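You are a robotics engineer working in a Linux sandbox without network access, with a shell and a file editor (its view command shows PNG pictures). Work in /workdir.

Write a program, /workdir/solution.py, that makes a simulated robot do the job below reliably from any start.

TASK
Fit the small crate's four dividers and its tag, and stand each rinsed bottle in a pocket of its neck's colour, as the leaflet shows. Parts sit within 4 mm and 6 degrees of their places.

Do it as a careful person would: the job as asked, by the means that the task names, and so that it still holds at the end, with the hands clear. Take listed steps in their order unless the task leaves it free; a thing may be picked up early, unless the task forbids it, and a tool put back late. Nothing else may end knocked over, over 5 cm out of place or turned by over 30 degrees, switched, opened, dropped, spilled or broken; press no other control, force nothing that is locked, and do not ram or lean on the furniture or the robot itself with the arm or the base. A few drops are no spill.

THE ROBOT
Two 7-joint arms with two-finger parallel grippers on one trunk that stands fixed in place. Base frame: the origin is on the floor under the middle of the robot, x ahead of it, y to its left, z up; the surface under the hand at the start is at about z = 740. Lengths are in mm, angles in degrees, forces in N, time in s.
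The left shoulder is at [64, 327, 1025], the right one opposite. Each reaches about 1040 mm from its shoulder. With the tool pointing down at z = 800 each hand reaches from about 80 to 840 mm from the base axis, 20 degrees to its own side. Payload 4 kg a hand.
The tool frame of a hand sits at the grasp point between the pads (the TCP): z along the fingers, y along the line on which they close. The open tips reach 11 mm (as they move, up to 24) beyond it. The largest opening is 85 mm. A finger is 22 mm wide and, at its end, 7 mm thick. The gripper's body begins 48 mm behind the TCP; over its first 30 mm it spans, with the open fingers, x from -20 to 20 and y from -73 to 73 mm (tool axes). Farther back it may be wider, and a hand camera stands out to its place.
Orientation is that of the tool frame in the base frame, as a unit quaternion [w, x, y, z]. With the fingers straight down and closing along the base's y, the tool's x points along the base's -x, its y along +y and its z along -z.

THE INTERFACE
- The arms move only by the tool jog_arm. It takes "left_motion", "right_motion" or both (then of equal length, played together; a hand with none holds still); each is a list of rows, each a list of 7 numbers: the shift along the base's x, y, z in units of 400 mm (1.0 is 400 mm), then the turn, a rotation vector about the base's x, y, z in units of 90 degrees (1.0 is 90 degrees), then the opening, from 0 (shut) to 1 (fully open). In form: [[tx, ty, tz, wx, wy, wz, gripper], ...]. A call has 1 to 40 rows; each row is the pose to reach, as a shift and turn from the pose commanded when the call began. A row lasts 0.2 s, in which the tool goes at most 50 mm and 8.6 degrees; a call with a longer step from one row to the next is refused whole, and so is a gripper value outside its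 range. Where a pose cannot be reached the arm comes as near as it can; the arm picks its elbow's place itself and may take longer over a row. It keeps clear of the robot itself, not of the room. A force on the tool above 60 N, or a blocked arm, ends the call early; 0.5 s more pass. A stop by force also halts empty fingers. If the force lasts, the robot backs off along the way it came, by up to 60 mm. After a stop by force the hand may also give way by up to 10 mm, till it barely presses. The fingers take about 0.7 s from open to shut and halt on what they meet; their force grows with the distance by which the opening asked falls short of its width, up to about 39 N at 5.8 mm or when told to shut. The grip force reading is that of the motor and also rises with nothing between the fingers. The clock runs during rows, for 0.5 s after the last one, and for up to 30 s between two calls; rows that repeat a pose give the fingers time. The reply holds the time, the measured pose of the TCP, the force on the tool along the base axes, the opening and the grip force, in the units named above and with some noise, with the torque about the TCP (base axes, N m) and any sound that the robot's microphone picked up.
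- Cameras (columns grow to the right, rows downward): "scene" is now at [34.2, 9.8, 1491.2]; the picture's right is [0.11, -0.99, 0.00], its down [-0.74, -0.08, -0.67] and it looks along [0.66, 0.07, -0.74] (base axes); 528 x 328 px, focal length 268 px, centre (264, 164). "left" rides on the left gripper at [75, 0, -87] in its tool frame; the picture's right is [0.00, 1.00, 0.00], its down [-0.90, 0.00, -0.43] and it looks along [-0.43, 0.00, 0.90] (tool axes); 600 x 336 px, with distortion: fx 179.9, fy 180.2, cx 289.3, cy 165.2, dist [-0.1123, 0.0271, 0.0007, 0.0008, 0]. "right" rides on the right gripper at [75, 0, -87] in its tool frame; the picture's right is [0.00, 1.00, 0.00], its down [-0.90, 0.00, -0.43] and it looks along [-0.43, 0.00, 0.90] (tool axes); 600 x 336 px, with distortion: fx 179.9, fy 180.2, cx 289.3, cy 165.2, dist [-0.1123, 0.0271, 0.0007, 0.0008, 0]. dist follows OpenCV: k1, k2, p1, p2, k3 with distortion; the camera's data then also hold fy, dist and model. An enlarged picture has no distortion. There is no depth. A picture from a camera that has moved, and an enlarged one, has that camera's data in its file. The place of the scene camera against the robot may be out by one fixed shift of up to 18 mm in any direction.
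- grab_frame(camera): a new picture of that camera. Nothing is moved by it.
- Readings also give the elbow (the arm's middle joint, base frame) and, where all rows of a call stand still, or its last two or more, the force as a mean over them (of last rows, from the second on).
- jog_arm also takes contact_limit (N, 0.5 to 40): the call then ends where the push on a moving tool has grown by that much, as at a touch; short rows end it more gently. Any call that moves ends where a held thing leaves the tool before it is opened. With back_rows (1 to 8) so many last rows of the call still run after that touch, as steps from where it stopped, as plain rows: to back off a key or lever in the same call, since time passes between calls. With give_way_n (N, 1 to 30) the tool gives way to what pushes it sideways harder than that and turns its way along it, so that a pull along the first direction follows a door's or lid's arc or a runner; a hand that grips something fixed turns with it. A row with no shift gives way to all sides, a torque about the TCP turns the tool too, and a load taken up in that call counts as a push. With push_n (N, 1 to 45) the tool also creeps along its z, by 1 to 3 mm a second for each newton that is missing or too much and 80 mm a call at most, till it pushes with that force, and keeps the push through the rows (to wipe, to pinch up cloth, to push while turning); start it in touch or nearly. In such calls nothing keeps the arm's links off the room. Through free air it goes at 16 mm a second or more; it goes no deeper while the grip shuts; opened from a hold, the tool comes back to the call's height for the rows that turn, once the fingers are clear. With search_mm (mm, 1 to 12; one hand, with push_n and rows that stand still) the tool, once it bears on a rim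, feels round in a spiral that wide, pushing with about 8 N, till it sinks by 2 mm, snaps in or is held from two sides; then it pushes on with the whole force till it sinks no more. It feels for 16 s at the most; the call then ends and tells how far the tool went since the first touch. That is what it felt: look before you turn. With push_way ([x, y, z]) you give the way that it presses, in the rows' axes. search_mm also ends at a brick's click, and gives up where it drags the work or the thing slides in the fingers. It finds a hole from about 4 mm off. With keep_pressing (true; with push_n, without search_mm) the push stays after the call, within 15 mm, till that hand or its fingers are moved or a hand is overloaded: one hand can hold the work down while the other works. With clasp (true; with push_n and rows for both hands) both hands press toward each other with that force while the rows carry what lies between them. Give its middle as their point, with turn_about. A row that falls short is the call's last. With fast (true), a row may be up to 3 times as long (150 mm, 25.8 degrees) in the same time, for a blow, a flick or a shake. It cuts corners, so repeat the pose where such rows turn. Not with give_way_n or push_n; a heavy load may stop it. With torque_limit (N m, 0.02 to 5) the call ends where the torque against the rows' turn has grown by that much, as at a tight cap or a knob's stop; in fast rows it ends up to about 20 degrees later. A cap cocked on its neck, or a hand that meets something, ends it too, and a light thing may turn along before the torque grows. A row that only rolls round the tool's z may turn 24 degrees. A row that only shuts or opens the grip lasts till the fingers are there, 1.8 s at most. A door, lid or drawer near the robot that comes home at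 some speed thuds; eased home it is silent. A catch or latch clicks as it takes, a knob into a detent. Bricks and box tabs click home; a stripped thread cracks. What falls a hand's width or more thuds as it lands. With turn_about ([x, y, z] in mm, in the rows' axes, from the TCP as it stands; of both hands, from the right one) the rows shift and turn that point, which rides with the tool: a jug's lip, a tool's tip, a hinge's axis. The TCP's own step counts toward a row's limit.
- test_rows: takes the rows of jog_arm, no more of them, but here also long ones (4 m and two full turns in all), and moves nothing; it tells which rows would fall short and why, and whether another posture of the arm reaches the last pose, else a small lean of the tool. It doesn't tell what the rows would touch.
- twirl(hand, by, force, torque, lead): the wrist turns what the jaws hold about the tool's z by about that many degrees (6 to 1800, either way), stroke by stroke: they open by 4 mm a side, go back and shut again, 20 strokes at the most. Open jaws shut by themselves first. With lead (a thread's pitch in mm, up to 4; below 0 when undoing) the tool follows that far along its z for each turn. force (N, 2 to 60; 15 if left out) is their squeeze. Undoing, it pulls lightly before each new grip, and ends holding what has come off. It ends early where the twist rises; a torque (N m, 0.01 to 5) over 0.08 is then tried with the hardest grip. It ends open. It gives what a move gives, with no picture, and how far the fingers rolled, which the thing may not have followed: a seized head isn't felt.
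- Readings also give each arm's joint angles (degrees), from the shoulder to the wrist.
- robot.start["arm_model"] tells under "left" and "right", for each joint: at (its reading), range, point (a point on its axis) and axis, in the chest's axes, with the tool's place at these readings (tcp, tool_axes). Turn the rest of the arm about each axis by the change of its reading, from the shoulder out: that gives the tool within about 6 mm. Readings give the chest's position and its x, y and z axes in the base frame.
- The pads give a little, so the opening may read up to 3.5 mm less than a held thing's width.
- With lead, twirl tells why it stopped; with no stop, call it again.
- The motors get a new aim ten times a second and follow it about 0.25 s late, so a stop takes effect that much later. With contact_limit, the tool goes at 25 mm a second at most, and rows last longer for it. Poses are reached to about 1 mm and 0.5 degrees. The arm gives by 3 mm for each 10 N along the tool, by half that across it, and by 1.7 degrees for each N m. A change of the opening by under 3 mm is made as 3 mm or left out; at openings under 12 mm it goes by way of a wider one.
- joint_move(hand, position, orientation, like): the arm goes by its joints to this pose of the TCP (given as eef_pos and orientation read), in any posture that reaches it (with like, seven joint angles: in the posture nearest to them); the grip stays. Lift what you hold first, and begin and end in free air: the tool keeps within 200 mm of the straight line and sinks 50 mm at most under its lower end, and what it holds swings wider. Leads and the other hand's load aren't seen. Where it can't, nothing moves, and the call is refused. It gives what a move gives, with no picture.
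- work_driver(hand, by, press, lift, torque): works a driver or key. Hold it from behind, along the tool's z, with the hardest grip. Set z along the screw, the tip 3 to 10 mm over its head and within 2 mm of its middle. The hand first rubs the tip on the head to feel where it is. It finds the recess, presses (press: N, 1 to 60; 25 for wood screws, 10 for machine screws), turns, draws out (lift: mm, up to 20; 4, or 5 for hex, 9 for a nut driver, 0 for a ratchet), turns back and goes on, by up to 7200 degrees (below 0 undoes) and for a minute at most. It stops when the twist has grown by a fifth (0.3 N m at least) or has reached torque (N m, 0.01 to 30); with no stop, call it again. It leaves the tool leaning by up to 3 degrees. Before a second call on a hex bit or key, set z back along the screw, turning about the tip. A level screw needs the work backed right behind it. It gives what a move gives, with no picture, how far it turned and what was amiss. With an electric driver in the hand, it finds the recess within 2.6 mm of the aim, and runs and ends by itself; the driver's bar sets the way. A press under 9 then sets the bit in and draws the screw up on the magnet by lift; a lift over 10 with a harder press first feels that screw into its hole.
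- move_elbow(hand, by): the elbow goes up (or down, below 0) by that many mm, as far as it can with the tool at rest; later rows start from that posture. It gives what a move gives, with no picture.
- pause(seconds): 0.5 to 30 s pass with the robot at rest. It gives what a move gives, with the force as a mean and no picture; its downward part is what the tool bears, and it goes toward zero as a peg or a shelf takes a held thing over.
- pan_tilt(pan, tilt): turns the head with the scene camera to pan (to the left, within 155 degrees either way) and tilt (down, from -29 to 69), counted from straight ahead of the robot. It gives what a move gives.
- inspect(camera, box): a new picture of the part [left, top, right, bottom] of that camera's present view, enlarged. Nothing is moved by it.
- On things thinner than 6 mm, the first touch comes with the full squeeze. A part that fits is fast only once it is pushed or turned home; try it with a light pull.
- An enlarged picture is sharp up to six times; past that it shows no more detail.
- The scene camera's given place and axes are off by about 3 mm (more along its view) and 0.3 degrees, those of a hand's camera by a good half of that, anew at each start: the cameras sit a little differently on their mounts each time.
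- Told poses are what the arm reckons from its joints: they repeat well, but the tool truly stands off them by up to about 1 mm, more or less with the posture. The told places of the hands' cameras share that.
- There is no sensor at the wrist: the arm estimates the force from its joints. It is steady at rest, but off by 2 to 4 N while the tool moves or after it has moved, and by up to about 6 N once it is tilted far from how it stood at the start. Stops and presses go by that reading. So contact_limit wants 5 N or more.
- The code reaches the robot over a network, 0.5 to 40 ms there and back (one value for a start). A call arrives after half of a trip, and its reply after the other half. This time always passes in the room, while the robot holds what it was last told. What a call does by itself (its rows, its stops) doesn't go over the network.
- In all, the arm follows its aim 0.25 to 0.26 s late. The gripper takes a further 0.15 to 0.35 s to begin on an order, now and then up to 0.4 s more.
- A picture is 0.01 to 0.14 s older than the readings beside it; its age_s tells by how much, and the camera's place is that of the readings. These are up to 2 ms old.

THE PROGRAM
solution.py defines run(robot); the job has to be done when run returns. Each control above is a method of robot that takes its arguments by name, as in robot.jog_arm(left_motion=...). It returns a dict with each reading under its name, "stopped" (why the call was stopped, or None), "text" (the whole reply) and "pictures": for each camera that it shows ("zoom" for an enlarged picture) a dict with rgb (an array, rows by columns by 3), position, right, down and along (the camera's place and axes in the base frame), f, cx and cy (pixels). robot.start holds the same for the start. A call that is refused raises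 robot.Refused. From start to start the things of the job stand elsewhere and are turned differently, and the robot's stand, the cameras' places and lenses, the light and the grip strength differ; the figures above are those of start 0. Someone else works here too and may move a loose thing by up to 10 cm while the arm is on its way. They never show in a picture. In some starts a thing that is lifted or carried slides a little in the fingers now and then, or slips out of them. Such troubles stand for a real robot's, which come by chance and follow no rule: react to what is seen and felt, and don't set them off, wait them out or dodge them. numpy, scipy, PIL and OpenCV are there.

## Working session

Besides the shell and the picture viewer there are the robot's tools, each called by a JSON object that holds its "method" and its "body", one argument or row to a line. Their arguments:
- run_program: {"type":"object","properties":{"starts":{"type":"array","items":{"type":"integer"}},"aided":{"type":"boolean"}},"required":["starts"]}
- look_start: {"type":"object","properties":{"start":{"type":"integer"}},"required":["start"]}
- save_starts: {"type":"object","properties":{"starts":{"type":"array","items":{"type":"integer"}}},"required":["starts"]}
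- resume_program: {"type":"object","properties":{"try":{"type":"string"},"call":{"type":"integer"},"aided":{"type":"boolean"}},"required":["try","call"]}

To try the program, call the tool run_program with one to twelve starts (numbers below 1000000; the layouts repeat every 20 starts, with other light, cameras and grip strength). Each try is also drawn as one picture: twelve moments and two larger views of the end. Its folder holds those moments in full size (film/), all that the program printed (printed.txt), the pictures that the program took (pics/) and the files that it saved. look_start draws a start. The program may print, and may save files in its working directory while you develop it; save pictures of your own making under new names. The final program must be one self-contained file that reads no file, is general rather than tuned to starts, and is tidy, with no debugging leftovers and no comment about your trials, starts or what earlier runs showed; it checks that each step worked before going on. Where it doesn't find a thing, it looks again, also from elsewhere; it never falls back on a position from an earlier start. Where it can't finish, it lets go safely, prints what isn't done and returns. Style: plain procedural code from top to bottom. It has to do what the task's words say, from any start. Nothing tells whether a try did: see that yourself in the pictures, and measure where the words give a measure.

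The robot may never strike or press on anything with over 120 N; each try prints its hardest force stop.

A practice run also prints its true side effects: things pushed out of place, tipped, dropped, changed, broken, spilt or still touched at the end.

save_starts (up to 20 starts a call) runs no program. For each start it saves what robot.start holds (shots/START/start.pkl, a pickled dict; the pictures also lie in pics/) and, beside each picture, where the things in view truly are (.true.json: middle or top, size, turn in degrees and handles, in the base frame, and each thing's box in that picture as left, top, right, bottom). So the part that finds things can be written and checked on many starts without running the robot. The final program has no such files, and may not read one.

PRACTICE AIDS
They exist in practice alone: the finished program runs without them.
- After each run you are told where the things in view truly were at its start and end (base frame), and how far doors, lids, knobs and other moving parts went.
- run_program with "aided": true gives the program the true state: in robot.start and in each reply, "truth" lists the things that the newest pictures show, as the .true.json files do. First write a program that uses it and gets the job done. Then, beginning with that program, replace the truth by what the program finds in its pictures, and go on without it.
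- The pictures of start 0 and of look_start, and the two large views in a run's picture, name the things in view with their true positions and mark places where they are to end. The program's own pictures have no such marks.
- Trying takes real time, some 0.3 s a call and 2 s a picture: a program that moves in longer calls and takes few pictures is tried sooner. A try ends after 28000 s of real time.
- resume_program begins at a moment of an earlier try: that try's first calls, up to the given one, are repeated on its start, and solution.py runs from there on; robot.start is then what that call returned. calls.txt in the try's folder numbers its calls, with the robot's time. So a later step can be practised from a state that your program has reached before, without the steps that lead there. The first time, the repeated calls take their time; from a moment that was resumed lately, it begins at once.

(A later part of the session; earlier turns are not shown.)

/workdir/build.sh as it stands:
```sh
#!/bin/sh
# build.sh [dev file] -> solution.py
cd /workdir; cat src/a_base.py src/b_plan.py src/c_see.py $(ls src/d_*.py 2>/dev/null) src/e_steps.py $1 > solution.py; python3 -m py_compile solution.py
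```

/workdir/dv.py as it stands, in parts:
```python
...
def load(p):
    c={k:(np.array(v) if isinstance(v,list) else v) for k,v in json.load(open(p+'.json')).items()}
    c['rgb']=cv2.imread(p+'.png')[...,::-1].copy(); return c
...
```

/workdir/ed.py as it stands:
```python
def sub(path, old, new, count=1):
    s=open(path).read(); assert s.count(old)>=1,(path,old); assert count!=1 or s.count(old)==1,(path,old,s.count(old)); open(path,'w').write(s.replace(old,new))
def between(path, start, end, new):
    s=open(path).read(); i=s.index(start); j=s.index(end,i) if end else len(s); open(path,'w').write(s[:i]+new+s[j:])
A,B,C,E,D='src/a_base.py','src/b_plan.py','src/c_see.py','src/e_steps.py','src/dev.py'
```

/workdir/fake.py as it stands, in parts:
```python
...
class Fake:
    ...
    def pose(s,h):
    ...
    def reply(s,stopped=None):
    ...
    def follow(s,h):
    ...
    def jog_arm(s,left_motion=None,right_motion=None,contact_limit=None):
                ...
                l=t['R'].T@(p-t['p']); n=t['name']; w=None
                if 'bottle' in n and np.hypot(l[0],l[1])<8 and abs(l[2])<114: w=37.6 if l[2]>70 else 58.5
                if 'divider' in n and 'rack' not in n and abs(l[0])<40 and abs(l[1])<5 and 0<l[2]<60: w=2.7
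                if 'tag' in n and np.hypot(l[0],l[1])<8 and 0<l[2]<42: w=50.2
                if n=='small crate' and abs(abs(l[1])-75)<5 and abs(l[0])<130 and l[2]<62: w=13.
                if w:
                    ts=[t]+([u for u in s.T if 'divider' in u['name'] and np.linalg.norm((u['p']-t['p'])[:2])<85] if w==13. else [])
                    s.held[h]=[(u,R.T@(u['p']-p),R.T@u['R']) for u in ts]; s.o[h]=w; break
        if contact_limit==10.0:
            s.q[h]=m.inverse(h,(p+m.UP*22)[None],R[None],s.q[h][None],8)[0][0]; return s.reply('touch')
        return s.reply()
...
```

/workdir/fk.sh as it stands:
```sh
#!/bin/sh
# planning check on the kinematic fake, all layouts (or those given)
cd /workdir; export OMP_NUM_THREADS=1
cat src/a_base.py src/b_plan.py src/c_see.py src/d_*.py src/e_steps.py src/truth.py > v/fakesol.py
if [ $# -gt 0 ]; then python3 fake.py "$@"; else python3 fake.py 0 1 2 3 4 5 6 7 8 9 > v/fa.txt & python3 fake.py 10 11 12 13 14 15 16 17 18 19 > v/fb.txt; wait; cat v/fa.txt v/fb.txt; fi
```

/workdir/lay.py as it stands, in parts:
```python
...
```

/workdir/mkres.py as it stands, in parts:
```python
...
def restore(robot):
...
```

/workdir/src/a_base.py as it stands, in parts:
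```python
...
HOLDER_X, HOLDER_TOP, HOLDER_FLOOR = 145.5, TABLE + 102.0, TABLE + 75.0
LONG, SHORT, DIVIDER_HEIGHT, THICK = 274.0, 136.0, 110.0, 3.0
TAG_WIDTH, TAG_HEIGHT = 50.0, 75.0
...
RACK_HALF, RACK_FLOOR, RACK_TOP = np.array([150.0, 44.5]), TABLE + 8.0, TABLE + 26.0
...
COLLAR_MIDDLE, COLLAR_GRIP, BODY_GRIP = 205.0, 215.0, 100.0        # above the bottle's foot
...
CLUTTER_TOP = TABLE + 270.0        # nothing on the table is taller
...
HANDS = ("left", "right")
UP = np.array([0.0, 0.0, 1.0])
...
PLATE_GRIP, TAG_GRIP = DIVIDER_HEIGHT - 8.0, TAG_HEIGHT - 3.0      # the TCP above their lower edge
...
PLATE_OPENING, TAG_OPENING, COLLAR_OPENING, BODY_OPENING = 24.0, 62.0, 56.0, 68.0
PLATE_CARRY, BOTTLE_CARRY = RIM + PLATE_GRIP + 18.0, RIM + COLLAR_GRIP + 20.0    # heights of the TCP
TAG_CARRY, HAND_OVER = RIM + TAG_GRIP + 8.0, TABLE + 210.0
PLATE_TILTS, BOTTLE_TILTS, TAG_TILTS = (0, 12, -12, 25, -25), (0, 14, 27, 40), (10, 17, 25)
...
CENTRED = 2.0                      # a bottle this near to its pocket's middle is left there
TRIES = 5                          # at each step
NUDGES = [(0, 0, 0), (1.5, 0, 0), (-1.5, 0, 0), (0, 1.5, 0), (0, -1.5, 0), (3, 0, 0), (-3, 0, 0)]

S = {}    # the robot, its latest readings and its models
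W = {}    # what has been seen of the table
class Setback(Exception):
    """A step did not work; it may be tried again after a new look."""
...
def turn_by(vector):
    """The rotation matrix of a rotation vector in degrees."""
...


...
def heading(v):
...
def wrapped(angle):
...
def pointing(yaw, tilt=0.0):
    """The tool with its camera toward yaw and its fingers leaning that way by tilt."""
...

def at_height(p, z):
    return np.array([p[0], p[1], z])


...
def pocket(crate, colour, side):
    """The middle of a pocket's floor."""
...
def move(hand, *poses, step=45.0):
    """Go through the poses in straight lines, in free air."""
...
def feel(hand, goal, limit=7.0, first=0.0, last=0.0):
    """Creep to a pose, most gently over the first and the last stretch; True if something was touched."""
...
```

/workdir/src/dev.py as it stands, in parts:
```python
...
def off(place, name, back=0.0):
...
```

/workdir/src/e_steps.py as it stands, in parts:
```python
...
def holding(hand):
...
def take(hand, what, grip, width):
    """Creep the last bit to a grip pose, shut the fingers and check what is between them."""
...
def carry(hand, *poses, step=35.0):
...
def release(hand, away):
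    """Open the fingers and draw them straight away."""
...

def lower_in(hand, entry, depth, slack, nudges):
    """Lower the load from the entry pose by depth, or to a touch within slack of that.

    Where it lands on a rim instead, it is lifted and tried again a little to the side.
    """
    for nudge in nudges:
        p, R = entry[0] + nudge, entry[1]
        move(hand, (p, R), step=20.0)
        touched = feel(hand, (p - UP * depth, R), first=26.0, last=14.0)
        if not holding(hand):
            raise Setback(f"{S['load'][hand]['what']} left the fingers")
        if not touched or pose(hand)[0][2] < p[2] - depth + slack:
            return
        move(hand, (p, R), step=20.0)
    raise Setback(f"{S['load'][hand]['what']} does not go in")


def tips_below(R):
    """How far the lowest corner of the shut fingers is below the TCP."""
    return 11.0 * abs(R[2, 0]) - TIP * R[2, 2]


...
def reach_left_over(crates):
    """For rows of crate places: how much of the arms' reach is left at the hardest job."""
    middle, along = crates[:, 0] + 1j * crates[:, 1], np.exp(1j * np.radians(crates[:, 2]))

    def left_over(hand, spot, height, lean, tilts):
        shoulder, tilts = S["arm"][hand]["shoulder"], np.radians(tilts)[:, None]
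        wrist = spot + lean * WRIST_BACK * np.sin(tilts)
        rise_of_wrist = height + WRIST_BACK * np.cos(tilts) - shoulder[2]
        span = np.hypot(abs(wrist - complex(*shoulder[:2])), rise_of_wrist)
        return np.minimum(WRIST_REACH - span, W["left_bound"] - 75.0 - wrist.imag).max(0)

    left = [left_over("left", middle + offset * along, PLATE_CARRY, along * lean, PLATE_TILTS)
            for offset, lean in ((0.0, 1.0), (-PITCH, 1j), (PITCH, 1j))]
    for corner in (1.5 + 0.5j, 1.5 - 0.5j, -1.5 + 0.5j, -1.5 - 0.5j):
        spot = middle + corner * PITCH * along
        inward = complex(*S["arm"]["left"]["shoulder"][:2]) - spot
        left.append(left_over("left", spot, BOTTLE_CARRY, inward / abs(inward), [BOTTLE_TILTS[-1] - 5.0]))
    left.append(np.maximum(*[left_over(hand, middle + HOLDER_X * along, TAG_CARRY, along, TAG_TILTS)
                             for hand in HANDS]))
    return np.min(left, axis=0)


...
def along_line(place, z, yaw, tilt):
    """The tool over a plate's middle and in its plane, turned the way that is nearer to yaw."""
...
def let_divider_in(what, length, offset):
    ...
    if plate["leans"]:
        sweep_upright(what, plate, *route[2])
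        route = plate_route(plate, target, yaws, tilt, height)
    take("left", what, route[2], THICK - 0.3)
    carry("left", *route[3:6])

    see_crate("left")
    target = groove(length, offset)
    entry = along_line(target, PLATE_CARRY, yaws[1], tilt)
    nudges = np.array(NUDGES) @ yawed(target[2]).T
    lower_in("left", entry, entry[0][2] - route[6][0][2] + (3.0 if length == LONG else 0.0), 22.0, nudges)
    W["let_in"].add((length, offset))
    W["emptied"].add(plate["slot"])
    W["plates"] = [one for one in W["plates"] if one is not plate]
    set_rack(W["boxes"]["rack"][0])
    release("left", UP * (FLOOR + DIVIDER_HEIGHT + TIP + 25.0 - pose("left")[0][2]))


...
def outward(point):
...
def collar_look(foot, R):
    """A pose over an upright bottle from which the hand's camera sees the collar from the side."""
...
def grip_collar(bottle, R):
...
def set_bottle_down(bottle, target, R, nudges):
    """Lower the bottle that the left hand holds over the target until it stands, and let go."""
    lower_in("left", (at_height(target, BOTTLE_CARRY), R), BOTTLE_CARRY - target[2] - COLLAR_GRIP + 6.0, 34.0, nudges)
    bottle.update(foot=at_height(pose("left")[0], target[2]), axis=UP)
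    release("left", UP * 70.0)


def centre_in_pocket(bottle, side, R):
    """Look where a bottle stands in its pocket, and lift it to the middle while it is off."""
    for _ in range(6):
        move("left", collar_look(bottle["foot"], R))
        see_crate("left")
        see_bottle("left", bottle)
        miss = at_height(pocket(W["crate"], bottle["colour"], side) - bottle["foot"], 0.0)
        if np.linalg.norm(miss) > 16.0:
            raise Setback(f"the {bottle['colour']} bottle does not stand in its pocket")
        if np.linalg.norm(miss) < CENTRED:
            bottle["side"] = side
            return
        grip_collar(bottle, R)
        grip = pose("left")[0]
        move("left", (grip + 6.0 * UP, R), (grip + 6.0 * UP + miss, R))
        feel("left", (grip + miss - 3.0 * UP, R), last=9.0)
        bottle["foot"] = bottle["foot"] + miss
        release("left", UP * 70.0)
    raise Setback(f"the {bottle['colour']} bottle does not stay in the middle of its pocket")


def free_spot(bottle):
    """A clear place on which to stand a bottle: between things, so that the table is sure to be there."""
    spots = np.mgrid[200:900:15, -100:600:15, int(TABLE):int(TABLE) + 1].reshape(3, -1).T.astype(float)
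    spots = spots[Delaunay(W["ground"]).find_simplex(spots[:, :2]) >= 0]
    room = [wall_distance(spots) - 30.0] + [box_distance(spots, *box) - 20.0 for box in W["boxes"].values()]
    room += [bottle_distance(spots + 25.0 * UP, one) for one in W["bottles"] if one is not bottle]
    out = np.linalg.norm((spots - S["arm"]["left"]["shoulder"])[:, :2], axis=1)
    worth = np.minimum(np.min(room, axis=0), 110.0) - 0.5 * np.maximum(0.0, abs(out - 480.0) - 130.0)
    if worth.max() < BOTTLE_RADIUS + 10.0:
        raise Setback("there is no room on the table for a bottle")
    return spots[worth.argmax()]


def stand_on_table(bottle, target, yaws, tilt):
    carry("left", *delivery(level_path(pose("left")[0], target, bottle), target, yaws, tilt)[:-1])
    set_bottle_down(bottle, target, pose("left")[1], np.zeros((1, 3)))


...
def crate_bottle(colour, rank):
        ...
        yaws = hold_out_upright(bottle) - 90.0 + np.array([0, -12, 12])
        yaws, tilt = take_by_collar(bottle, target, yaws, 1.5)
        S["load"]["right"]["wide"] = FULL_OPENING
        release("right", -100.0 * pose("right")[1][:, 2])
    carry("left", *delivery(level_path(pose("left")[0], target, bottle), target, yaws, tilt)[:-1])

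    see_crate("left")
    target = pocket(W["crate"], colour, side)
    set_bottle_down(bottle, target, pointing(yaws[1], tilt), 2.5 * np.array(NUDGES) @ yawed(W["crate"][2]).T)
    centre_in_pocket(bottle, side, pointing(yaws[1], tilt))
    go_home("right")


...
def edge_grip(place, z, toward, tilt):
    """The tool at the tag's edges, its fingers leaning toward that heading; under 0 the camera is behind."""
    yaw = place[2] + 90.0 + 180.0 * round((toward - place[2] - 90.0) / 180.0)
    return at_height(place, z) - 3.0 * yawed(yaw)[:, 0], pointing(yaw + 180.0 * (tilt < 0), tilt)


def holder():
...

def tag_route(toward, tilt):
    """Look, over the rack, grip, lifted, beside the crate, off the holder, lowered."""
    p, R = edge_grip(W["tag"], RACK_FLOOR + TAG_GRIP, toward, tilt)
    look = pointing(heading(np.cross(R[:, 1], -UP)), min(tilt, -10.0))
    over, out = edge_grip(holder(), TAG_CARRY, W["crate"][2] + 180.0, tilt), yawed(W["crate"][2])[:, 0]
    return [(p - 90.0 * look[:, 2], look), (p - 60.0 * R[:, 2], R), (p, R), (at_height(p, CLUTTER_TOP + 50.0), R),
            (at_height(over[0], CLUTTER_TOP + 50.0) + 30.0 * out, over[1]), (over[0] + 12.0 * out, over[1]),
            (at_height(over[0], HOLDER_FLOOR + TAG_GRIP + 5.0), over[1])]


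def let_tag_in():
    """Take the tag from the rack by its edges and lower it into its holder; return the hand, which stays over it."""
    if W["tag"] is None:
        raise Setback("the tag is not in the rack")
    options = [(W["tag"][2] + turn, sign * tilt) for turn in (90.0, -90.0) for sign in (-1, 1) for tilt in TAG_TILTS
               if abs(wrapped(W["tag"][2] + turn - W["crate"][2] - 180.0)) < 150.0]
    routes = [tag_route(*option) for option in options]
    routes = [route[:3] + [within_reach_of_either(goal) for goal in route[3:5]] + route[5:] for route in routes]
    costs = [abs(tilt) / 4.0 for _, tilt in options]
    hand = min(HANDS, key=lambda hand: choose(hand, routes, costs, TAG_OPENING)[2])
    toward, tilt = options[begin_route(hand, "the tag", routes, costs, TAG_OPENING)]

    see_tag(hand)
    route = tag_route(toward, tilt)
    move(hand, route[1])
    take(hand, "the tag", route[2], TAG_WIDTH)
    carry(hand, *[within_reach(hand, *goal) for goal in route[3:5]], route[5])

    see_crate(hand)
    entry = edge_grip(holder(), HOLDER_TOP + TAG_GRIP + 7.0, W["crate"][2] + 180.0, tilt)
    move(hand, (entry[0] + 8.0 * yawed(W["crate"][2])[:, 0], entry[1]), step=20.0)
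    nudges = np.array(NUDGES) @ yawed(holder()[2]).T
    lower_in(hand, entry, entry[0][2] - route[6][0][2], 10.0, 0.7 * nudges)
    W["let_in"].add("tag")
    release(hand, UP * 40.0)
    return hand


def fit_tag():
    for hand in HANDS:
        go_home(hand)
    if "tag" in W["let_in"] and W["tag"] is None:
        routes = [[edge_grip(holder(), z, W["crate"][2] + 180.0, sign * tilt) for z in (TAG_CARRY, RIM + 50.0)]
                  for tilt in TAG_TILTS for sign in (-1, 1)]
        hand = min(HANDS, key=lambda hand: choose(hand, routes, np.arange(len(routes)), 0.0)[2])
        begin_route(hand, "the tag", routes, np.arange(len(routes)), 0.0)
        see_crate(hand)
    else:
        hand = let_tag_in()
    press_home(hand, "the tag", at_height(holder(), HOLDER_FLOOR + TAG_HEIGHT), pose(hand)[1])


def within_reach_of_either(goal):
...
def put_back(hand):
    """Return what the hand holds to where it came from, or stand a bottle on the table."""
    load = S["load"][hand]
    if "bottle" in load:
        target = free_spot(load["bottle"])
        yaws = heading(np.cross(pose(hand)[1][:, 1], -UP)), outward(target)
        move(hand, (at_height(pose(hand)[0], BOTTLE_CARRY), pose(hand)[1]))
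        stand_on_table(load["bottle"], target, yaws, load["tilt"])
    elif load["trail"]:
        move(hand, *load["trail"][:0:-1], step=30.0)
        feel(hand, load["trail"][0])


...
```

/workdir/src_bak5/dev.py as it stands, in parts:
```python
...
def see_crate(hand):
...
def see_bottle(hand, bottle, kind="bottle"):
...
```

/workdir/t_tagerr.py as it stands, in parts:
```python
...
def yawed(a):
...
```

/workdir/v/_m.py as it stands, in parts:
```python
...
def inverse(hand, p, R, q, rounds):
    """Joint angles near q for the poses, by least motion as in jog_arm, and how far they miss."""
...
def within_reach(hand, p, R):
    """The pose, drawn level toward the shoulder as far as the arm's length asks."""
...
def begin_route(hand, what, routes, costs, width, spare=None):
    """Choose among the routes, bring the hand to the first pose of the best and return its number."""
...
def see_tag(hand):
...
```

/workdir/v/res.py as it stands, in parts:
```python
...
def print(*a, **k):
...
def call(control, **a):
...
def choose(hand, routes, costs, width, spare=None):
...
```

```bash
cd /workdir && cp -r src src_bak9 && python3 - <<'EOF'
from ed import *
sub(A,'''NUDGES = [(0, 0, 0), (1.5, 0, 0), (-1.5, 0, 0), (0, 1.5, 0), (0, -1.5, 0), (3, 0, 0), (-3, 0, 0)]
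''','''TAG_LEAN = 7.0                     # of the tag against the crate's wall, on its way into the holder
NUDGES = 1.5 * np.array([(0, 0), (1, 0), (-1, 0), (2, 0), (-2, 0), (0, 1), (0, -1), (3, 0), (-3, 0)])
''')
sub(A,'''def at_height(p, z):''','''def facing(R):
    """The yaw of a tool that is pointing."""
    return heading(np.cross(R[:, 1], -UP))


def at_height(p, z):''')
between(E,'def lower_in(','def tips_below','''def lower_in(hand, entry, end, stops, nudges, limit=7.0):
    """Lower the load from the entry pose toward the end pose; it is in if it stops within this range over the end.

    Where it lands on a rim or passes by instead, it is lifted and tried again with the next nudge. Nudges are given
    along the way that the hand faces, in which a load can swing between the fingers, and across that.
    """
    for along, across in nudges:
        nudge = yawed(facing(entry[1])) @ [along, across, 0.0]
        move(hand, (entry[0] + nudge, entry[1]), step=20.0)
        feel(hand, (end[0] + nudge, end[1]), limit, first=26.0, last=14.0)
        if not holding(hand):
            raise Setback(f"{S['load'][hand]['what']} left the fingers")
        if stops[0] < S["now"][hand + "_eef_pos"][2] - end[0][2] < stops[1]:
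            return
        move(hand, (entry[0] + nudge, entry[1]), step=20.0)
    raise Setback(f"{S['load'][hand]['what']} does not go in")


''')
sub(E,'''    entry = along_line(target, PLATE_CARRY, yaws[1], tilt)
    nudges = np.array(NUDGES) @ yawed(target[2]).T
    lower_in("left", entry, entry[0][2] - route[6][0][2] + (3.0 if length == LONG else 0.0), 22.0, nudges)
''','''    lowest = route[6][0][2] - (3.0 if length == LONG else 0.0)
    entry, end = (along_line(target, z, yaws[1], tilt) for z in (PLATE_CARRY, lowest))
    lower_in("left", entry, end, (-8.0, 22.0), NUDGES)
''')
sub(E,'''    lower_in("left", (at_height(target, BOTTLE_CARRY), R), BOTTLE_CARRY - target[2] - COLLAR_GRIP + 6.0, 34.0, nudges)
''','''    lower_in("left", (at_height(target, BOTTLE_CARRY), R), (target + (COLLAR_GRIP - 6.0) * UP, R), (-8.0, 34.0), nudges)
''')
between(E,'def centre_in_pocket(','def free_spot','''def centre_in_pocket(bottle, side, R):
    """Look where a bottle stands in its pocket, and lift it to the middle while it is off.

    Its foot swings a little as it is lifted, so what one correction leaves over is allowed for in the next.
    """
    lead = np.zeros(3)
    for corrections in range(7):
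        move("left", collar_look(bottle["foot"], R))
        see_crate("left")
        see_bottle("left", bottle)
        miss = at_height(pocket(W["crate"], bottle["colour"], side) - bottle["foot"], 0.0)
        if np.linalg.norm(miss) > 16.0:
            raise Setback(f"the {bottle['colour']} bottle does not stand in its pocket")
        if np.linalg.norm(miss) < CENTRED:
            bottle["side"] = side
            return
        if corrections:
            lead = np.clip(lead + 0.6 * miss, -4.0, 4.0)
        grip_collar(bottle, R)
        grip = pose("left")[0]
        move("left", (grip + 6.0 * UP, R), (grip + 6.0 * UP + miss + lead, R))
        feel("left", (grip + miss + lead - 3.0 * UP, R), last=9.0)
        bottle["foot"] = bottle["foot"] + miss
        release("left", UP * 70.0)
    raise Setback(f"the {bottle['colour']} bottle does not stay in the middle of its pocket")


''')
sub(E,'''pose("left")[1], np.zeros((1, 3)))''','''pose("left")[1], NUDGES[:1])''')
sub(E,'''pointing(yaws[1], tilt), 2.5 * np.array(NUDGES) @ yawed(W["crate"][2]).T)''','''pointing(yaws[1], tilt), 2.5 * NUDGES)''')
sub(E,'''at_height(place, z) - 3.0 * yawed(yaw)[:, 0]''','''at_height(place, z) - 5.0 * yawed(yaw)[:, 0]''')
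between(E,'def tag_route(','def let_tag_in','''def holder_route(tilt):
    """Off the wall, over the holder and in it. The tag's lower edge leads, so that the wall guides it in."""
    out, side = yawed(W["crate"][2]).T[:2]
    p, R = edge_grip(holder(), HOLDER_FLOOR + TAG_GRIP, W["crate"][2] + 180.0, tilt)
    lean = turn_by(TAG_LEAN * side)
    over = at_height(holder(), HOLDER_TOP + 11.0) - 1.5 * out + lean @ (p - at_height(holder(), HOLDER_FLOOR))
    return [(over + 10.0 * out, lean @ R), (over, lean @ R), (p, R)]


def tag_route(toward, tilt):
    """Look, over the rack, grip, lifted, beside the crate, off the holder, and on into that."""
    p, R = edge_grip(W["tag"], RACK_FLOOR + TAG_GRIP, toward, tilt)
    look = pointing(facing(R), min(tilt, -10.0))
    over, out = edge_grip(holder(), TAG_CARRY, W["crate"][2] + 180.0, tilt), yawed(W["crate"][2])[:, 0]
    return [(p - 90.0 * look[:, 2], look), (p - 60.0 * R[:, 2], R), (p, R), (at_height(p, CLUTTER_TOP + 50.0), R),
            (at_height(over[0], CLUTTER_TOP + 50.0) + 30.0 * out, over[1]), (over[0] + 12.0 * out, over[1]),
            *holder_route(tilt)]


''')
sub(E,'''    entry = edge_grip(holder(), HOLDER_TOP + TAG_GRIP + 7.0, W["crate"][2] + 180.0, tilt)
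    move(hand, (entry[0] + 8.0 * yawed(W["crate"][2])[:, 0], entry[1]), step=20.0)
    nudges = np.array(NUDGES) @ yawed(holder()[2]).T
    lower_in(hand, entry, entry[0][2] - route[6][0][2], 10.0, 0.7 * nudges)
''','''    beside, entry, (p, R) = holder_route(tilt)
    move(hand, beside, step=20.0)
    nudges = [(inward * np.sign(tilt), aside) for inward in (0.0, 3.5) for aside, across in NUDGES if across == 0]
    lower_in(hand, entry, (p - 7.0 * UP, R), (2.5, 18.0), nudges, limit=11.0)
''')
sub(E,'''        yaws = heading(np.cross(pose(hand)[1][:, 1], -UP)), outward(target)
''','''        yaws = facing(pose(hand)[1]), outward(target)
''')
sub(E,'''        move(hand, *load["trail"][:0:-1], step=30.0)
        feel(hand, load["trail"][0])
''','''        p, R = load["trail"][0]
        move(hand, *load["trail"][:0:-1], step=30.0)
        try:
            lower_in(hand, (p + 32.0 * UP, R), (p, R), (-8.0, 11.0), 2.0 * NUDGES)
        except Setback:
            feel(hand, (p, R))
''')
sub(E,'''left.append(np.maximum(*[left_over(hand, middle + HOLDER_X * along, TAG_CARRY, along, TAG_TILTS)
                             for hand in HANDS]))''','''left.append(np.maximum(*[left_over(hand, middle + (HOLDER_X + 15.0) * along, TAG_CARRY, along,
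                                       np.add(TAG_TILTS, TAG_LEAN)) for hand in HANDS]))''')
sub('fake.py','''        if contact_limit==10.0:''','''        if contact_limit==11.0:
            s.q[h]=m.inverse(h,(p+m.UP*7)[None],R[None],s.q[h][None],8)[0][0]; s.follow(h); return s.reply('touch')
        if contact_limit==10.0:''')
EOF
grep -n "np.cross(R\[:, 1\]" src/*.py; ./build.sh src/dev.py; awk 'length>120' src/[a-e]_*.py; cp v/fa.txt v/fa_old.txt; cp v/fb.txt v/fb_old.txt; time ./fk.sh | cut -c1-200; cat v/fa_old.txt v/fb_old.txt | cut -c1-200
```

```text
src/a_base.py:120:    return heading(np.cross(R[:, 1], -UP))
src/e_steps.py:359:    ahead = np.cross(R[:, 1], -UP)
0 t=655 cpu=27 elbow=500 maxy=588/606 [' [-82.8]'] costs 2 2 23 11 18 9 16 9 3 33 10 103 12 15 15 13 6 8 12 3 5 19 27 19 | The dividers, the bottles and the tag are in the crate.
1 t=671 cpu=29 elbow=406 maxy=518/546 [' [-157.]'] costs 2 2 16 5 116 12 59 1 3 4 8 8 5 14 13 11 12 6 6 11 2 8 32 1000 32 | The dividers, the bottles and the tag are in the crate.
2 t=639 cpu=27 elbow=408 maxy=527/546 [' [124.6]'] costs 2 2 12 4 3 2 5 5 5 9 5 16 13 14 7 6 9 17 2 10 1000 20 20 | The dividers, the bottles and the tag are in the crate.
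3 t=654 cpu=26 elbow=466 maxy=587/594 [' [-86.]'] costs 2 2 24 11 67 14 11 8 8 31 9 10 19 14 10 19 6 10 20 3 10 28 66 28 | The dividers, the bottles and the tag are in the crate.
4 t=623 cpu=24 elbow=404 maxy=527/547 [' [186.8]'] costs 2 2 11 4 3 1 5 8 2 8 5 7 13 9 6 5 16 9 1 15 69 20 20 | The dividers, the bottles and the tag are in the crate.
5 t=635 cpu=21 elbow=433 maxy=535/548 [' [171.8]'] costs 2 2 10 4 3 1 5 12 6 9 11 3 13 14 4 5 13 44 1 13 26 20 20 | The dividers, the bottles and the tag are in the crate.
6 t=629 cpu=20 elbow=363 maxy=484/497 [' [147.8]'] costs 2 2 10 4 2 1 5 5 12 9 11 10 13 9 8 5 14 7 2 19 1000 20 20 | The dividers, the bottles and the tag are in the crate.
7 t=628 cpu=25 elbow=369 maxy=466/494 [' [179.7]'] costs 2 2 4 4 2 1 8 12 3 11 15 5 15 18 6 12 43 13 8 16 1000 20 20 | The dividers, the bottles and the tag are in the crate.
8 t=629 cpu=21 elbow=345 maxy=469/498 [' [98.9]'] costs 2 2 11 8 3 3 4 11 6 9 6 9 14 11 12 5 18 15 2 14 1000 20 20 | The dividers, the bottles and the tag are in the crate.
9 t=649 cpu=24 elbow=470 maxy=539/597 [' [46.2]'] costs 2 2 17 11 4 3 6 11 18 9 14 14 13 19 20 6 18 18 3 13 1000 43 43 | The dividers, the bottles and the tag are in the crate.
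10 t=621 cpu=23 elbow=435 maxy=485/547 [' [14.7]'] costs 2 2 17 11 3 24 4 4 15 9 72 16 14 10 11 6 11 1 3 7 19 20 19 | The dividers, the bottles and the tag are in the crate.
11 t=642 cpu=24 elbow=385 maxy=479/497 [' [15.1]'] costs 2 2 17 11 13 5 10 14 12 10 10 18 15 11 13 7 19 32 3 40 1000 43 43 | The dividers, the bottles and the tag are in the crate.
12 t=650 cpu=23 elbow=376 maxy=426/502 [' [18.9]'] costs 2 2 16 11 19 8 12 17 13 12 10 18 19 12 26 7 37 27 3 110 1000 27 27 | The dividers, the bottles and the tag are in the crate.
13 t=658 cpu=29 elbow=508 maxy=562/597 [' [-171.1]'] costs 2 2 17 7 29 11 6 7 9 14 8 10 17 13 13 13 6 17 15 2 10 24 1000 24 | The dividers, the bottles and the tag are in the crate.
14 t=642 cpu=22 elbow=381 maxy=473/500 [' [50.1]'] costs 2 2 12 11 10 4 11 13 10 9 10 20 14 11 13 6 18 25 3 44 1000 24 24 | The dividers, the bottles and the tag are in the crate.
15 t=626 cpu=23 elbow=485 maxy=570/608 [' [179.3]'] costs 2 2 11 4 3 1 5 13 3 8 5 3 12 8 4 6 18 5 2 15 40 20 20 | The dividers, the bottles and the tag are in the crate.
16 t=669 cpu=25 elbow=417 maxy=527/548 [' [17.2]'] costs 2 2 17 4 1000 2 2 1 3 2 5 8 8 8 5 10 13 11 9 5 15 14 1 11 27 1000 27 | The dividers, the bottles and the tag are in the crate.
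      Setback with the long divider: the left hand has no clear way to the long divider
17 t=635 cpu=24 elbow=374 maxy=477/496 [' [121.5]'] costs 2 2 10 4 2 2 5 5 7 9 11 14 13 7 18 6 18 16 1 15 1000 20 20 | The dividers, the bottles and the tag are in the crate.
18 t=654 cpu=25 elbow=431 maxy=531/548 [' [-46.1]'] costs 2 2 20 11 32 0 1 6 4 10 8 6 3 13 11 9 6 9 8 2 9 30 37 30 | The dividers, the bottles and the tag are in the crate.
19 t=636 cpu=23 elbow=433 maxy=541/553 [' [104.4]'] costs 2 2 11 4 3 2 4 4 6 9 6 9 14 10 45 6 15 15 3 17 1000 20 20 | The dividers, the bottles and the tag are in the crate.
0 t=654 cpu=30 elbow=500 maxy=588/606 [' [-82.8]'] costs 2 2 23 11 18 9 16 9 3 33 10 103 12 15 15 13 6 8 12 3 5 23 31 23 | The dividers, the bottles and the tag are in the crate.
1 t=653 cpu=29 elbow=415 maxy=505/546 [' [-110.7]'] costs 2 2 16 5 76 12 3 4 4 9 8 5 19 13 11 13 6 10 19 2 9 41 1000 41 | The dividers, the bottles and the tag are in the crate.
2 t=638 cpu=27 elbow=408 maxy=527/546 [' [116.5]'] costs 2 2 12 4 3 2 5 5 5 9 5 16 13 14 7 6 9 17 2 10 1000 23 23 | The dividers, the bottles and the tag are in the crate.
3 t=653 cpu=28 elbow=466 maxy=587/594 [' [-92.]'] costs 2 2 24 11 72 14 11 8 8 31 9 10 19 14 10 19 6 10 20 3 10 30 71 30 | The dividers, the bottles and the tag are in the crate.
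4 t=622 cpu=28 elbow=404 maxy=527/547 [' [174.8]'] costs 2 2 11 4 3 1 5 8 2 8 5 7 13 9 6 5 16 9 1 15 69 23 23 | The dividers, the bottles and the tag are in the crate.
5 t=633 cpu=23 elbow=433 maxy=535/548 [' [171.8]'] costs 2 2 10 4 3 1 5 12 6 9 11 3 13 14 4 5 13 44 1 13 28 23 23 | The dividers, the bottles and the tag are in the crate.
6 t=628 cpu=22 elbow=363 maxy=484/497 [' [147.8]'] costs 2 2 10 4 2 1 5 5 12 9 11 10 13 9 8 5 14 7 2 19 1000 23 23 | The dividers, the bottles and the tag are in the crate.
7 t=627 cpu=27 elbow=369 maxy=466/494 [' [179.7]'] costs 2 2 4 4 2 1 8 12 3 11 15 5 15 18 6 12 43 13 8 16 1000 23 23 | The dividers, the bottles and the tag are in the crate.
8 t=628 cpu=23 elbow=345 maxy=469/498 [' [98.9]'] costs 2 2 11 8 3 3 4 11 6 9 6 9 14 11 12 5 18 15 2 14 1000 23 23 | The dividers, the bottles and the tag are in the crate.
9 t=647 cpu=25 elbow=470 maxy=539/597 [' [26.7]'] costs 2 2 17 11 4 3 6 11 18 9 14 14 13 19 20 6 18 18 3 13 1000 46 46 | The dividers, the bottles and the tag are in the crate.
10 t=620 cpu=26 elbow=435 maxy=485/547 [' [14.7]'] costs 2 2 17 11 3 24 4 4 15 9 72 16 14 10 11 6 11 1 3 7 23 23 23 | The dividers, the bottles and the tag are in the crate.
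11 t=641 cpu=25 elbow=385 maxy=479/497 [' [5.7]'] costs 2 2 17 11 13 5 10 14 12 10 10 18 15 11 13 7 19 32 3 40 1000 47 47 | The dividers, the bottles and the tag are in the crate.
12 t=649 cpu=28 elbow=376 maxy=426/502 [' [18.9]'] costs 2 2 16 11 19 8 12 17 13 12 10 18 19 12 26 7 37 27 3 110 1000 31 31 | The dividers, the bottles and the tag are in the crate.
13 t=657 cpu=26 elbow=508 maxy=562/597 [' [-124.]'] costs 2 2 17 7 29 11 6 7 9 14 8 10 17 13 13 13 6 17 15 2 10 27 1000 27 | The dividers, the bottles and the tag are in the crate.
14 t=641 cpu=26 elbow=381 maxy=473/500 [' [50.1]'] costs 2 2 12 11 10 4 11 13 10 9 10 20 14 11 13 6 18 25 3 44 1000 27 27 | The dividers, the bottles and the tag are in the crate.
15 t=625 cpu=25 elbow=485 maxy=570/608 [' [179.3]'] costs 2 2 11 4 3 1 5 13 3 8 5 3 12 8 4 6 18 5 2 15 41 24 24 | The dividers, the bottles and the tag are in the crate.
16 t=668 cpu=26 elbow=403 maxy=527/548 [' [65.]'] costs 2 2 17 4 1000 2 2 1 3 2 5 8 8 8 5 10 13 11 9 5 15 14 1 11 30 1000 30 | The dividers, the bottles and the tag are in the crate.
      Setback with the long divider: the left hand has no clear way to the long divider
17 t=634 cpu=27 elbow=374 maxy=477/496 [' [121.5]'] costs 2 2 10 4 2 2 5 5 7 9 11 14 13 7 18 6 18 16 1 15 1000 23 23 | The dividers, the bottles and the tag are in the crate.
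18 t=653 cpu=29 elbow=431 maxy=531/548 [' [-57.]'] costs 2 2 20 11 32 0 1 6 4 10 8 6 3 13 11 9 6 9 8 2 9 33 40 33 | The dividers, the bottles and the tag are in the crate.
19 t=634 cpu=26 elbow=433 maxy=541/553 [' [100.7]'] costs 2 2 11 4 3 2 4 4 6 9 6 9 14 10 45 6 15 15 3 17 1000 23 23 | The dividers, the bottles and the tag are in the crate.
real	4m9.831s
user	7m47.199s
sys	0m20.574s
```

```bash
cd /workdir && python3 - <<'EOF'
from ed import *
sub(E,'''left.append(np.maximum(*[left_over(hand, middle + (HOLDER_X + 15.0) * along, TAG_CARRY, along,
                                       np.add(TAG_TILTS, TAG_LEAN)) for hand in HANDS]))''','''left.append(np.maximum(*[left_over(hand, middle + HOLDER_X * along, TAG_CARRY, along, TAG_TILTS)
                             for hand in HANDS]))''')
EOF
./fk.sh 1 13 16 | cut -c1-200 & (sleep 3; OMP_NUM_THREADS=1 python3 fake.py 3 0 18 | cut -c1-200); wait; grep -n "crate\b.*->\|SURVEY" v/fake1.txt v/fake13.txt | head
```

```text
1 t=654 cpu=28 elbow=415 maxy=505/546 [' [-110.7]'] costs 2 2 16 5 76 12 3 4 4 9 8 5 19 13 11 13 6 10 19 2 9 53 1000 53 | The dividers, the bottles and the tag are in the crate.
13 t=658 cpu=24 elbow=508 maxy=562/597 [' [-124.]'] costs 2 2 17 7 29 11 6 7 9 14 8 10 17 13 13 13 6 17 15 2 10 24 1000 24 | The dividers, the bottles and the tag are in the crate.
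16 t=669 cpu=24 elbow=417 maxy=527/548 [' [65.]'] costs 2 2 17 4 1000 2 2 1 3 2 5 8 8 8 5 10 13 11 9 5 15 14 1 11 27 1000 27 | The dividers, the bottles and the tag are in the crate.
      Setback with the long divider: the left hand has no clear way to the long divider
3 t=654 cpu=27 elbow=466 maxy=587/594 [' [-92.]'] costs 2 2 24 11 72 14 11 8 8 31 9 10 19 14 10 19 6 10 20 3 10 28 66 28 | The dividers, the bottles and the tag are in the crate.
0 t=655 cpu=25 elbow=500 maxy=588/606 [' [-82.8]'] costs 2 2 23 11 18 9 16 9 3 33 10 103 12 15 15 13 6 8 12 3 5 19 27 19 | The dividers, the bottles and the tag are in the crate.
18 t=654 cpu=25 elbow=431 maxy=531/548 [' [-57.]'] costs 2 2 20 11 32 0 1 6 4 10 8 6 3 13 11 9 6 9 8 2 9 30 37 30 | The dividers, the bottles and the tag are in the crate.
v/fake1.txt:4:SURVEY [634.5 138.9   1. ] 4 8 546 reach [-110.7]
v/fake13.txt:19:SURVEY [664.5 217.8   3. ] 4 8 597 reach [-124.]
```

```bash
cd /workdir && python3 - <<'EOF'
from ed import *
sub(A,'''TAG_LEAN = 7.0                     # of the tag against the crate's wall, on its way into the holder
''','''TAG_LEANS = (5.5, 0.0)             # of the tag against the crate's wall, on its way into the holder
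''')
between(E,'def holder_route(','def fit_tag','''def holder_route(tilt, lean):
    """Off the wall, over the holder and in it. If the tag leans, its lower edge leads and the wall guides it in."""
    out, side = yawed(W["crate"][2]).T[:2]
    p, R = edge_grip(holder(), HOLDER_FLOOR + TAG_GRIP, W["crate"][2] + 180.0, tilt)
    middle, turn = at_height(holder(), HOLDER_FLOOR + TAG_HEIGHT / 2), turn_by(lean * side)
    over = middle + (HOLDER_TOP + 11.0 - HOLDER_FLOOR) * UP + 1.5 * out + turn @ (p - middle)
    return [(over + 7.0 * out, turn @ R), (over, turn @ R), (p, R)]


def tag_route(toward, tilt, lean):
    """Look, over the rack, grip, lifted, beside the crate, off the holder, and on into that."""
    p, R = edge_grip(W["tag"], RACK_FLOOR + TAG_GRIP, toward, tilt)
    look = pointing(facing(R), min(tilt, -10.0))
    over, out = edge_grip(holder(), TAG_CARRY, W["crate"][2] + 180.0, tilt), yawed(W["crate"][2])[:, 0]
    return [(p - 90.0 * look[:, 2], look), (p - 60.0 * R[:, 2], R), (p, R), (at_height(p, CLUTTER_TOP + 50.0), R),
            (at_height(over[0], CLUTTER_TOP + 50.0) + 30.0 * out, over[1]), (over[0] + 10.0 * out, over[1]),
            *holder_route(tilt, lean)]


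def let_tag_in():
    """Take the tag from the rack by its edges and lower it into its holder; return the hand, which stays over it."""
    if W["tag"] is None:
        raise Setback("the tag is not in the rack")
    options = [(W["tag"][2] + turn, sign * tilt, lean) for turn in (90.0, -90.0) for sign in (-1, 1)
               for tilt in TAG_TILTS for lean in TAG_LEANS
               if abs(wrapped(W["tag"][2] + turn - W["crate"][2] - 180.0)) < 150.0]
    routes = [tag_route(*option) for option in options]
    routes = [route[:3] + [within_reach_of_either(goal) for goal in route[3:5]] + route[5:] for route in routes]
    costs = [abs(tilt) / 4.0 + 30.0 * (lean == 0.0) for _, tilt, lean in options]
    hand = min(HANDS, key=lambda hand: choose(hand, routes, costs, TAG_OPENING)[2])
    toward, tilt, lean = options[begin_route(hand, "the tag", routes, costs, TAG_OPENING)]

    see_tag(hand)
    route = tag_route(toward, tilt, lean)
    move(hand, route[1])
    take(hand, "the tag", route[2], TAG_WIDTH)
    carry(hand, *[within_reach(hand, *goal) for goal in route[3:5]], route[5])

    see_crate(hand)
    beside, entry, (p, R) = holder_route(tilt, lean)
    move(hand, beside, step=20.0)
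    nudges = [(inward * np.sign(tilt), aside) for inward in (0.0, 3.5) for aside, across in NUDGES if across == 0]
    lower_in(hand, entry, (p - 7.0 * UP, R), (2.5, 18.0), nudges, limit=11.0)
    W["let_in"].add("tag")
    release(hand, UP * 40.0)
    return hand


''')
EOF
cat > src/p_tag3.py <<'EOF'

def run(robot):
    hand = restore(robot)
    crate0 = W["crate"].copy()
    ex, ey = yawed(W["crate"][2]).T[:2]
    tilt = 10 if pose(hand)[1][:, 0] @ ex < 0 else -10
    def tag():
        tr = [t for t in call("grab_frame", camera=hand)["truth"] if t["name"] == "crate tag"][0]
        return (tr["centre"] - at_height(crate0, 0)) @ yawed(crate0[2]), tr["tilt"]
    for dx, dy in ((0, 0), (2, -1), (4, 0), (6, -1), (-1, 0), (-2, -1), (0, 2), (0, -4), (9, 0), (0, 0)):
        W["crate"] = crate0 + dx * ex + dy * ey
        beside, entry, (p, R) = holder_route(tilt, 5.5)
        move(hand, beside, step=20.0)
        n0 = D["n"]
        nudges = [(inward * np.sign(tilt), aside) for inward in (0.0, 3.5) for aside, across in NUDGES if across == 0]
        try:
            lower_in(hand, entry, (p - 7.0 * UP, R), (2.5, 18.0), nudges, limit=11.0)
        except Setback as e:
            print(e)
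        print((dx, dy), "calls", D["n"] - n0, "z", S["now"][hand + "_eef_pos"][2], "F", np.array(S["now"][hand + "_contact_force"]) @ yawed(crate0[2]), *tag())
        move(hand, (at_height(pose(hand)[0], 930), R), step=20.0)
        print("    lifted", (tag()[0] - (pose(hand)[0] - at_height(crate0, 0)) @ yawed(crate0[2])), tag()[1])
        move(hand, (at_height(pose(hand)[0], 940) + 10 * ex, R), step=20.0)
EOF
python3 mkres.py 022_start219 src/p_tag3.py
```

```text
call 666 right
```

{"method": "resume_program", "body": {
  "try": "022_start219",
  "call": 666,
  "aided": true
}}

```text
start 219: the program ran to its end; ended at 1106 s after 143 calls; force stops 0; side effects: cr tag is still touched; picture: runs/025_start219/film.png
truly, at the start (base frame, mm): small crate middle [617.0, 112.0, 800.0], turned -90.0 degrees; long divider middle [481.0, 109.0, 803.0], turned -97.0 degrees; short divider middle [457.0, 192.0, 803.0], turned -97.0 degrees; short divider middle [438.0, 33.0, 803.0], turned -97.0 degrees; short divider middle [423.0, 196.0, 803.0], turned -97.0 degrees; crate tag middle [404.0, 37.0, 785.0], turned -97.0 degrees; green-necked bottle middle [608.0, -249.0, 772.0], turned 90.0 degrees; green-necked bottle middle [660.0, 328.0, 854.0], turned 139.0 degrees; orange-necked bottle middle [608.0, -401.0, 772.0], turned -90.0 degrees; orange-necked bottle middle [484.0, 361.0, 854.0], turned 1.0 degrees; pink-necked bottle middle [616.0, -173.0, 772.0], turned 90.0 degrees; pink-necked bottle middle [648.0, 518.0, 854.0], turned -166.0 degrees; purple-necked bottle middle [616.0, -325.0, 772.0], turned 90.0 degrees; purple-necked bottle middle [495.0, 477.0, 854.0], turned 163.0 degrees; small tub middle [612.0, -287.0, 775.0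], turned -90.0 degrees; divider rack middle [447.0, 113.0, 753.0], turned -97.0 degrees
truly, at the end (base frame, mm): small crate middle [617.0, 112.0, 800.0], turned -90.0 degrees; long divider middle [617.0, 116.0, 801.0], turned -91.0 degrees; short divider middle [617.0, 47.0, 801.0], turned 0.0 degrees; short divider middle [618.0, 186.0, 801.0], turned 180.0 degrees; short divider middle [617.0, 116.0, 801.0], turned 180.0 degrees; crate tag middle [617.0, -38.0, 906.0], turned 180.0 degrees; green-necked bottle middle [583.0, 220.0, 860.0], turned -11.0 degrees; green-necked bottle middle [652.0, 219.0, 860.0], turned 132.0 degrees; orange-necked bottle middle [582.0, 151.0, 860.0], turned 94.0 degrees; orange-necked bottle middle [653.0, 151.0, 860.0], turned -43.0 degrees; pink-necked bottle middle [584.0, 83.0, 860.0], turned 159.0 degrees; pink-necked bottle middle [651.0, 83.0, 860.0], turned 24.0 degrees; purple-necked bottle middle [582.0, 14.0, 860.0], turned 124.0 degrees; purple-necked bottle middle [655.0, 14.0, 860.0], turned 91.0 degrees; divider rack middle [447.0, 113.0, 753.0], turned -97.0 degrees; small tub middle [612.0, -287.0, 775.0], turned -90.0 degrees
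(0, 0) calls 2 z 887.0 F [ 2.3 -1.3  1.5] [145.5  -0.2 853. ] 0
    lifted [ -4.2   0.1 -34. ] 0
(2, -1) calls 2 z 887.0 F [-0.3 -0.2  1.2] [147.5  -0.2 853. ] 1
    lifted [ -3.9  -0.8 -35. ] 3
(4, 0) calls 2 z 886.9 F [-0.6 -0.1  1.3] [148.5  -0.2 853. ] 4
    lifted [ -4.4   0.4 -34. ] 6
(6, -1) calls 2 z 891.0 F [-2.9  1.1  2.4] [150.5  -0.2 857. ] 7
    lifted [ -4.7  -0.  -35. ] 8
(-1, 0) calls 2 z 887.1 F [ 0.8 -0.3  0.2] [147.5  -0.2 853. ] 1
    lifted [ -4.2  -0.5 -35. ] 1
(-2, -1) calls 2 z 887.0 F [ 3.  -2.1  0.6] [145.6  -1.2 853. ] 3
    lifted [ -4.7  -0.  -34. ] 3
(0, 2) calls 8 z 887.0 F [ 1.7 -0.3  1.3] [146.5  -0.2 853. ] 2
    lifted [ -3.9  -0.1 -35. ] 1
(0, -4) calls 11 z 886.7 F [-0.2 -2.9  1.8] [146.6  -1.2 853. ] 2
    lifted [ -4.6  -0.9 -35. ] 0
(9, 0) calls 29 z 886.5 F [-0.7 -3.2  7.4] [148.6  -2.2 853. ] 4
    lifted [ -6.6  -0.2 -34.1] 5
(0, 0) calls 23 z 886.7 F [ 4.9 -0.9  3.8] [145.5  -0.2 853. ] 3
    lifted [ -5.9  -0.5 -34. ] 4
```

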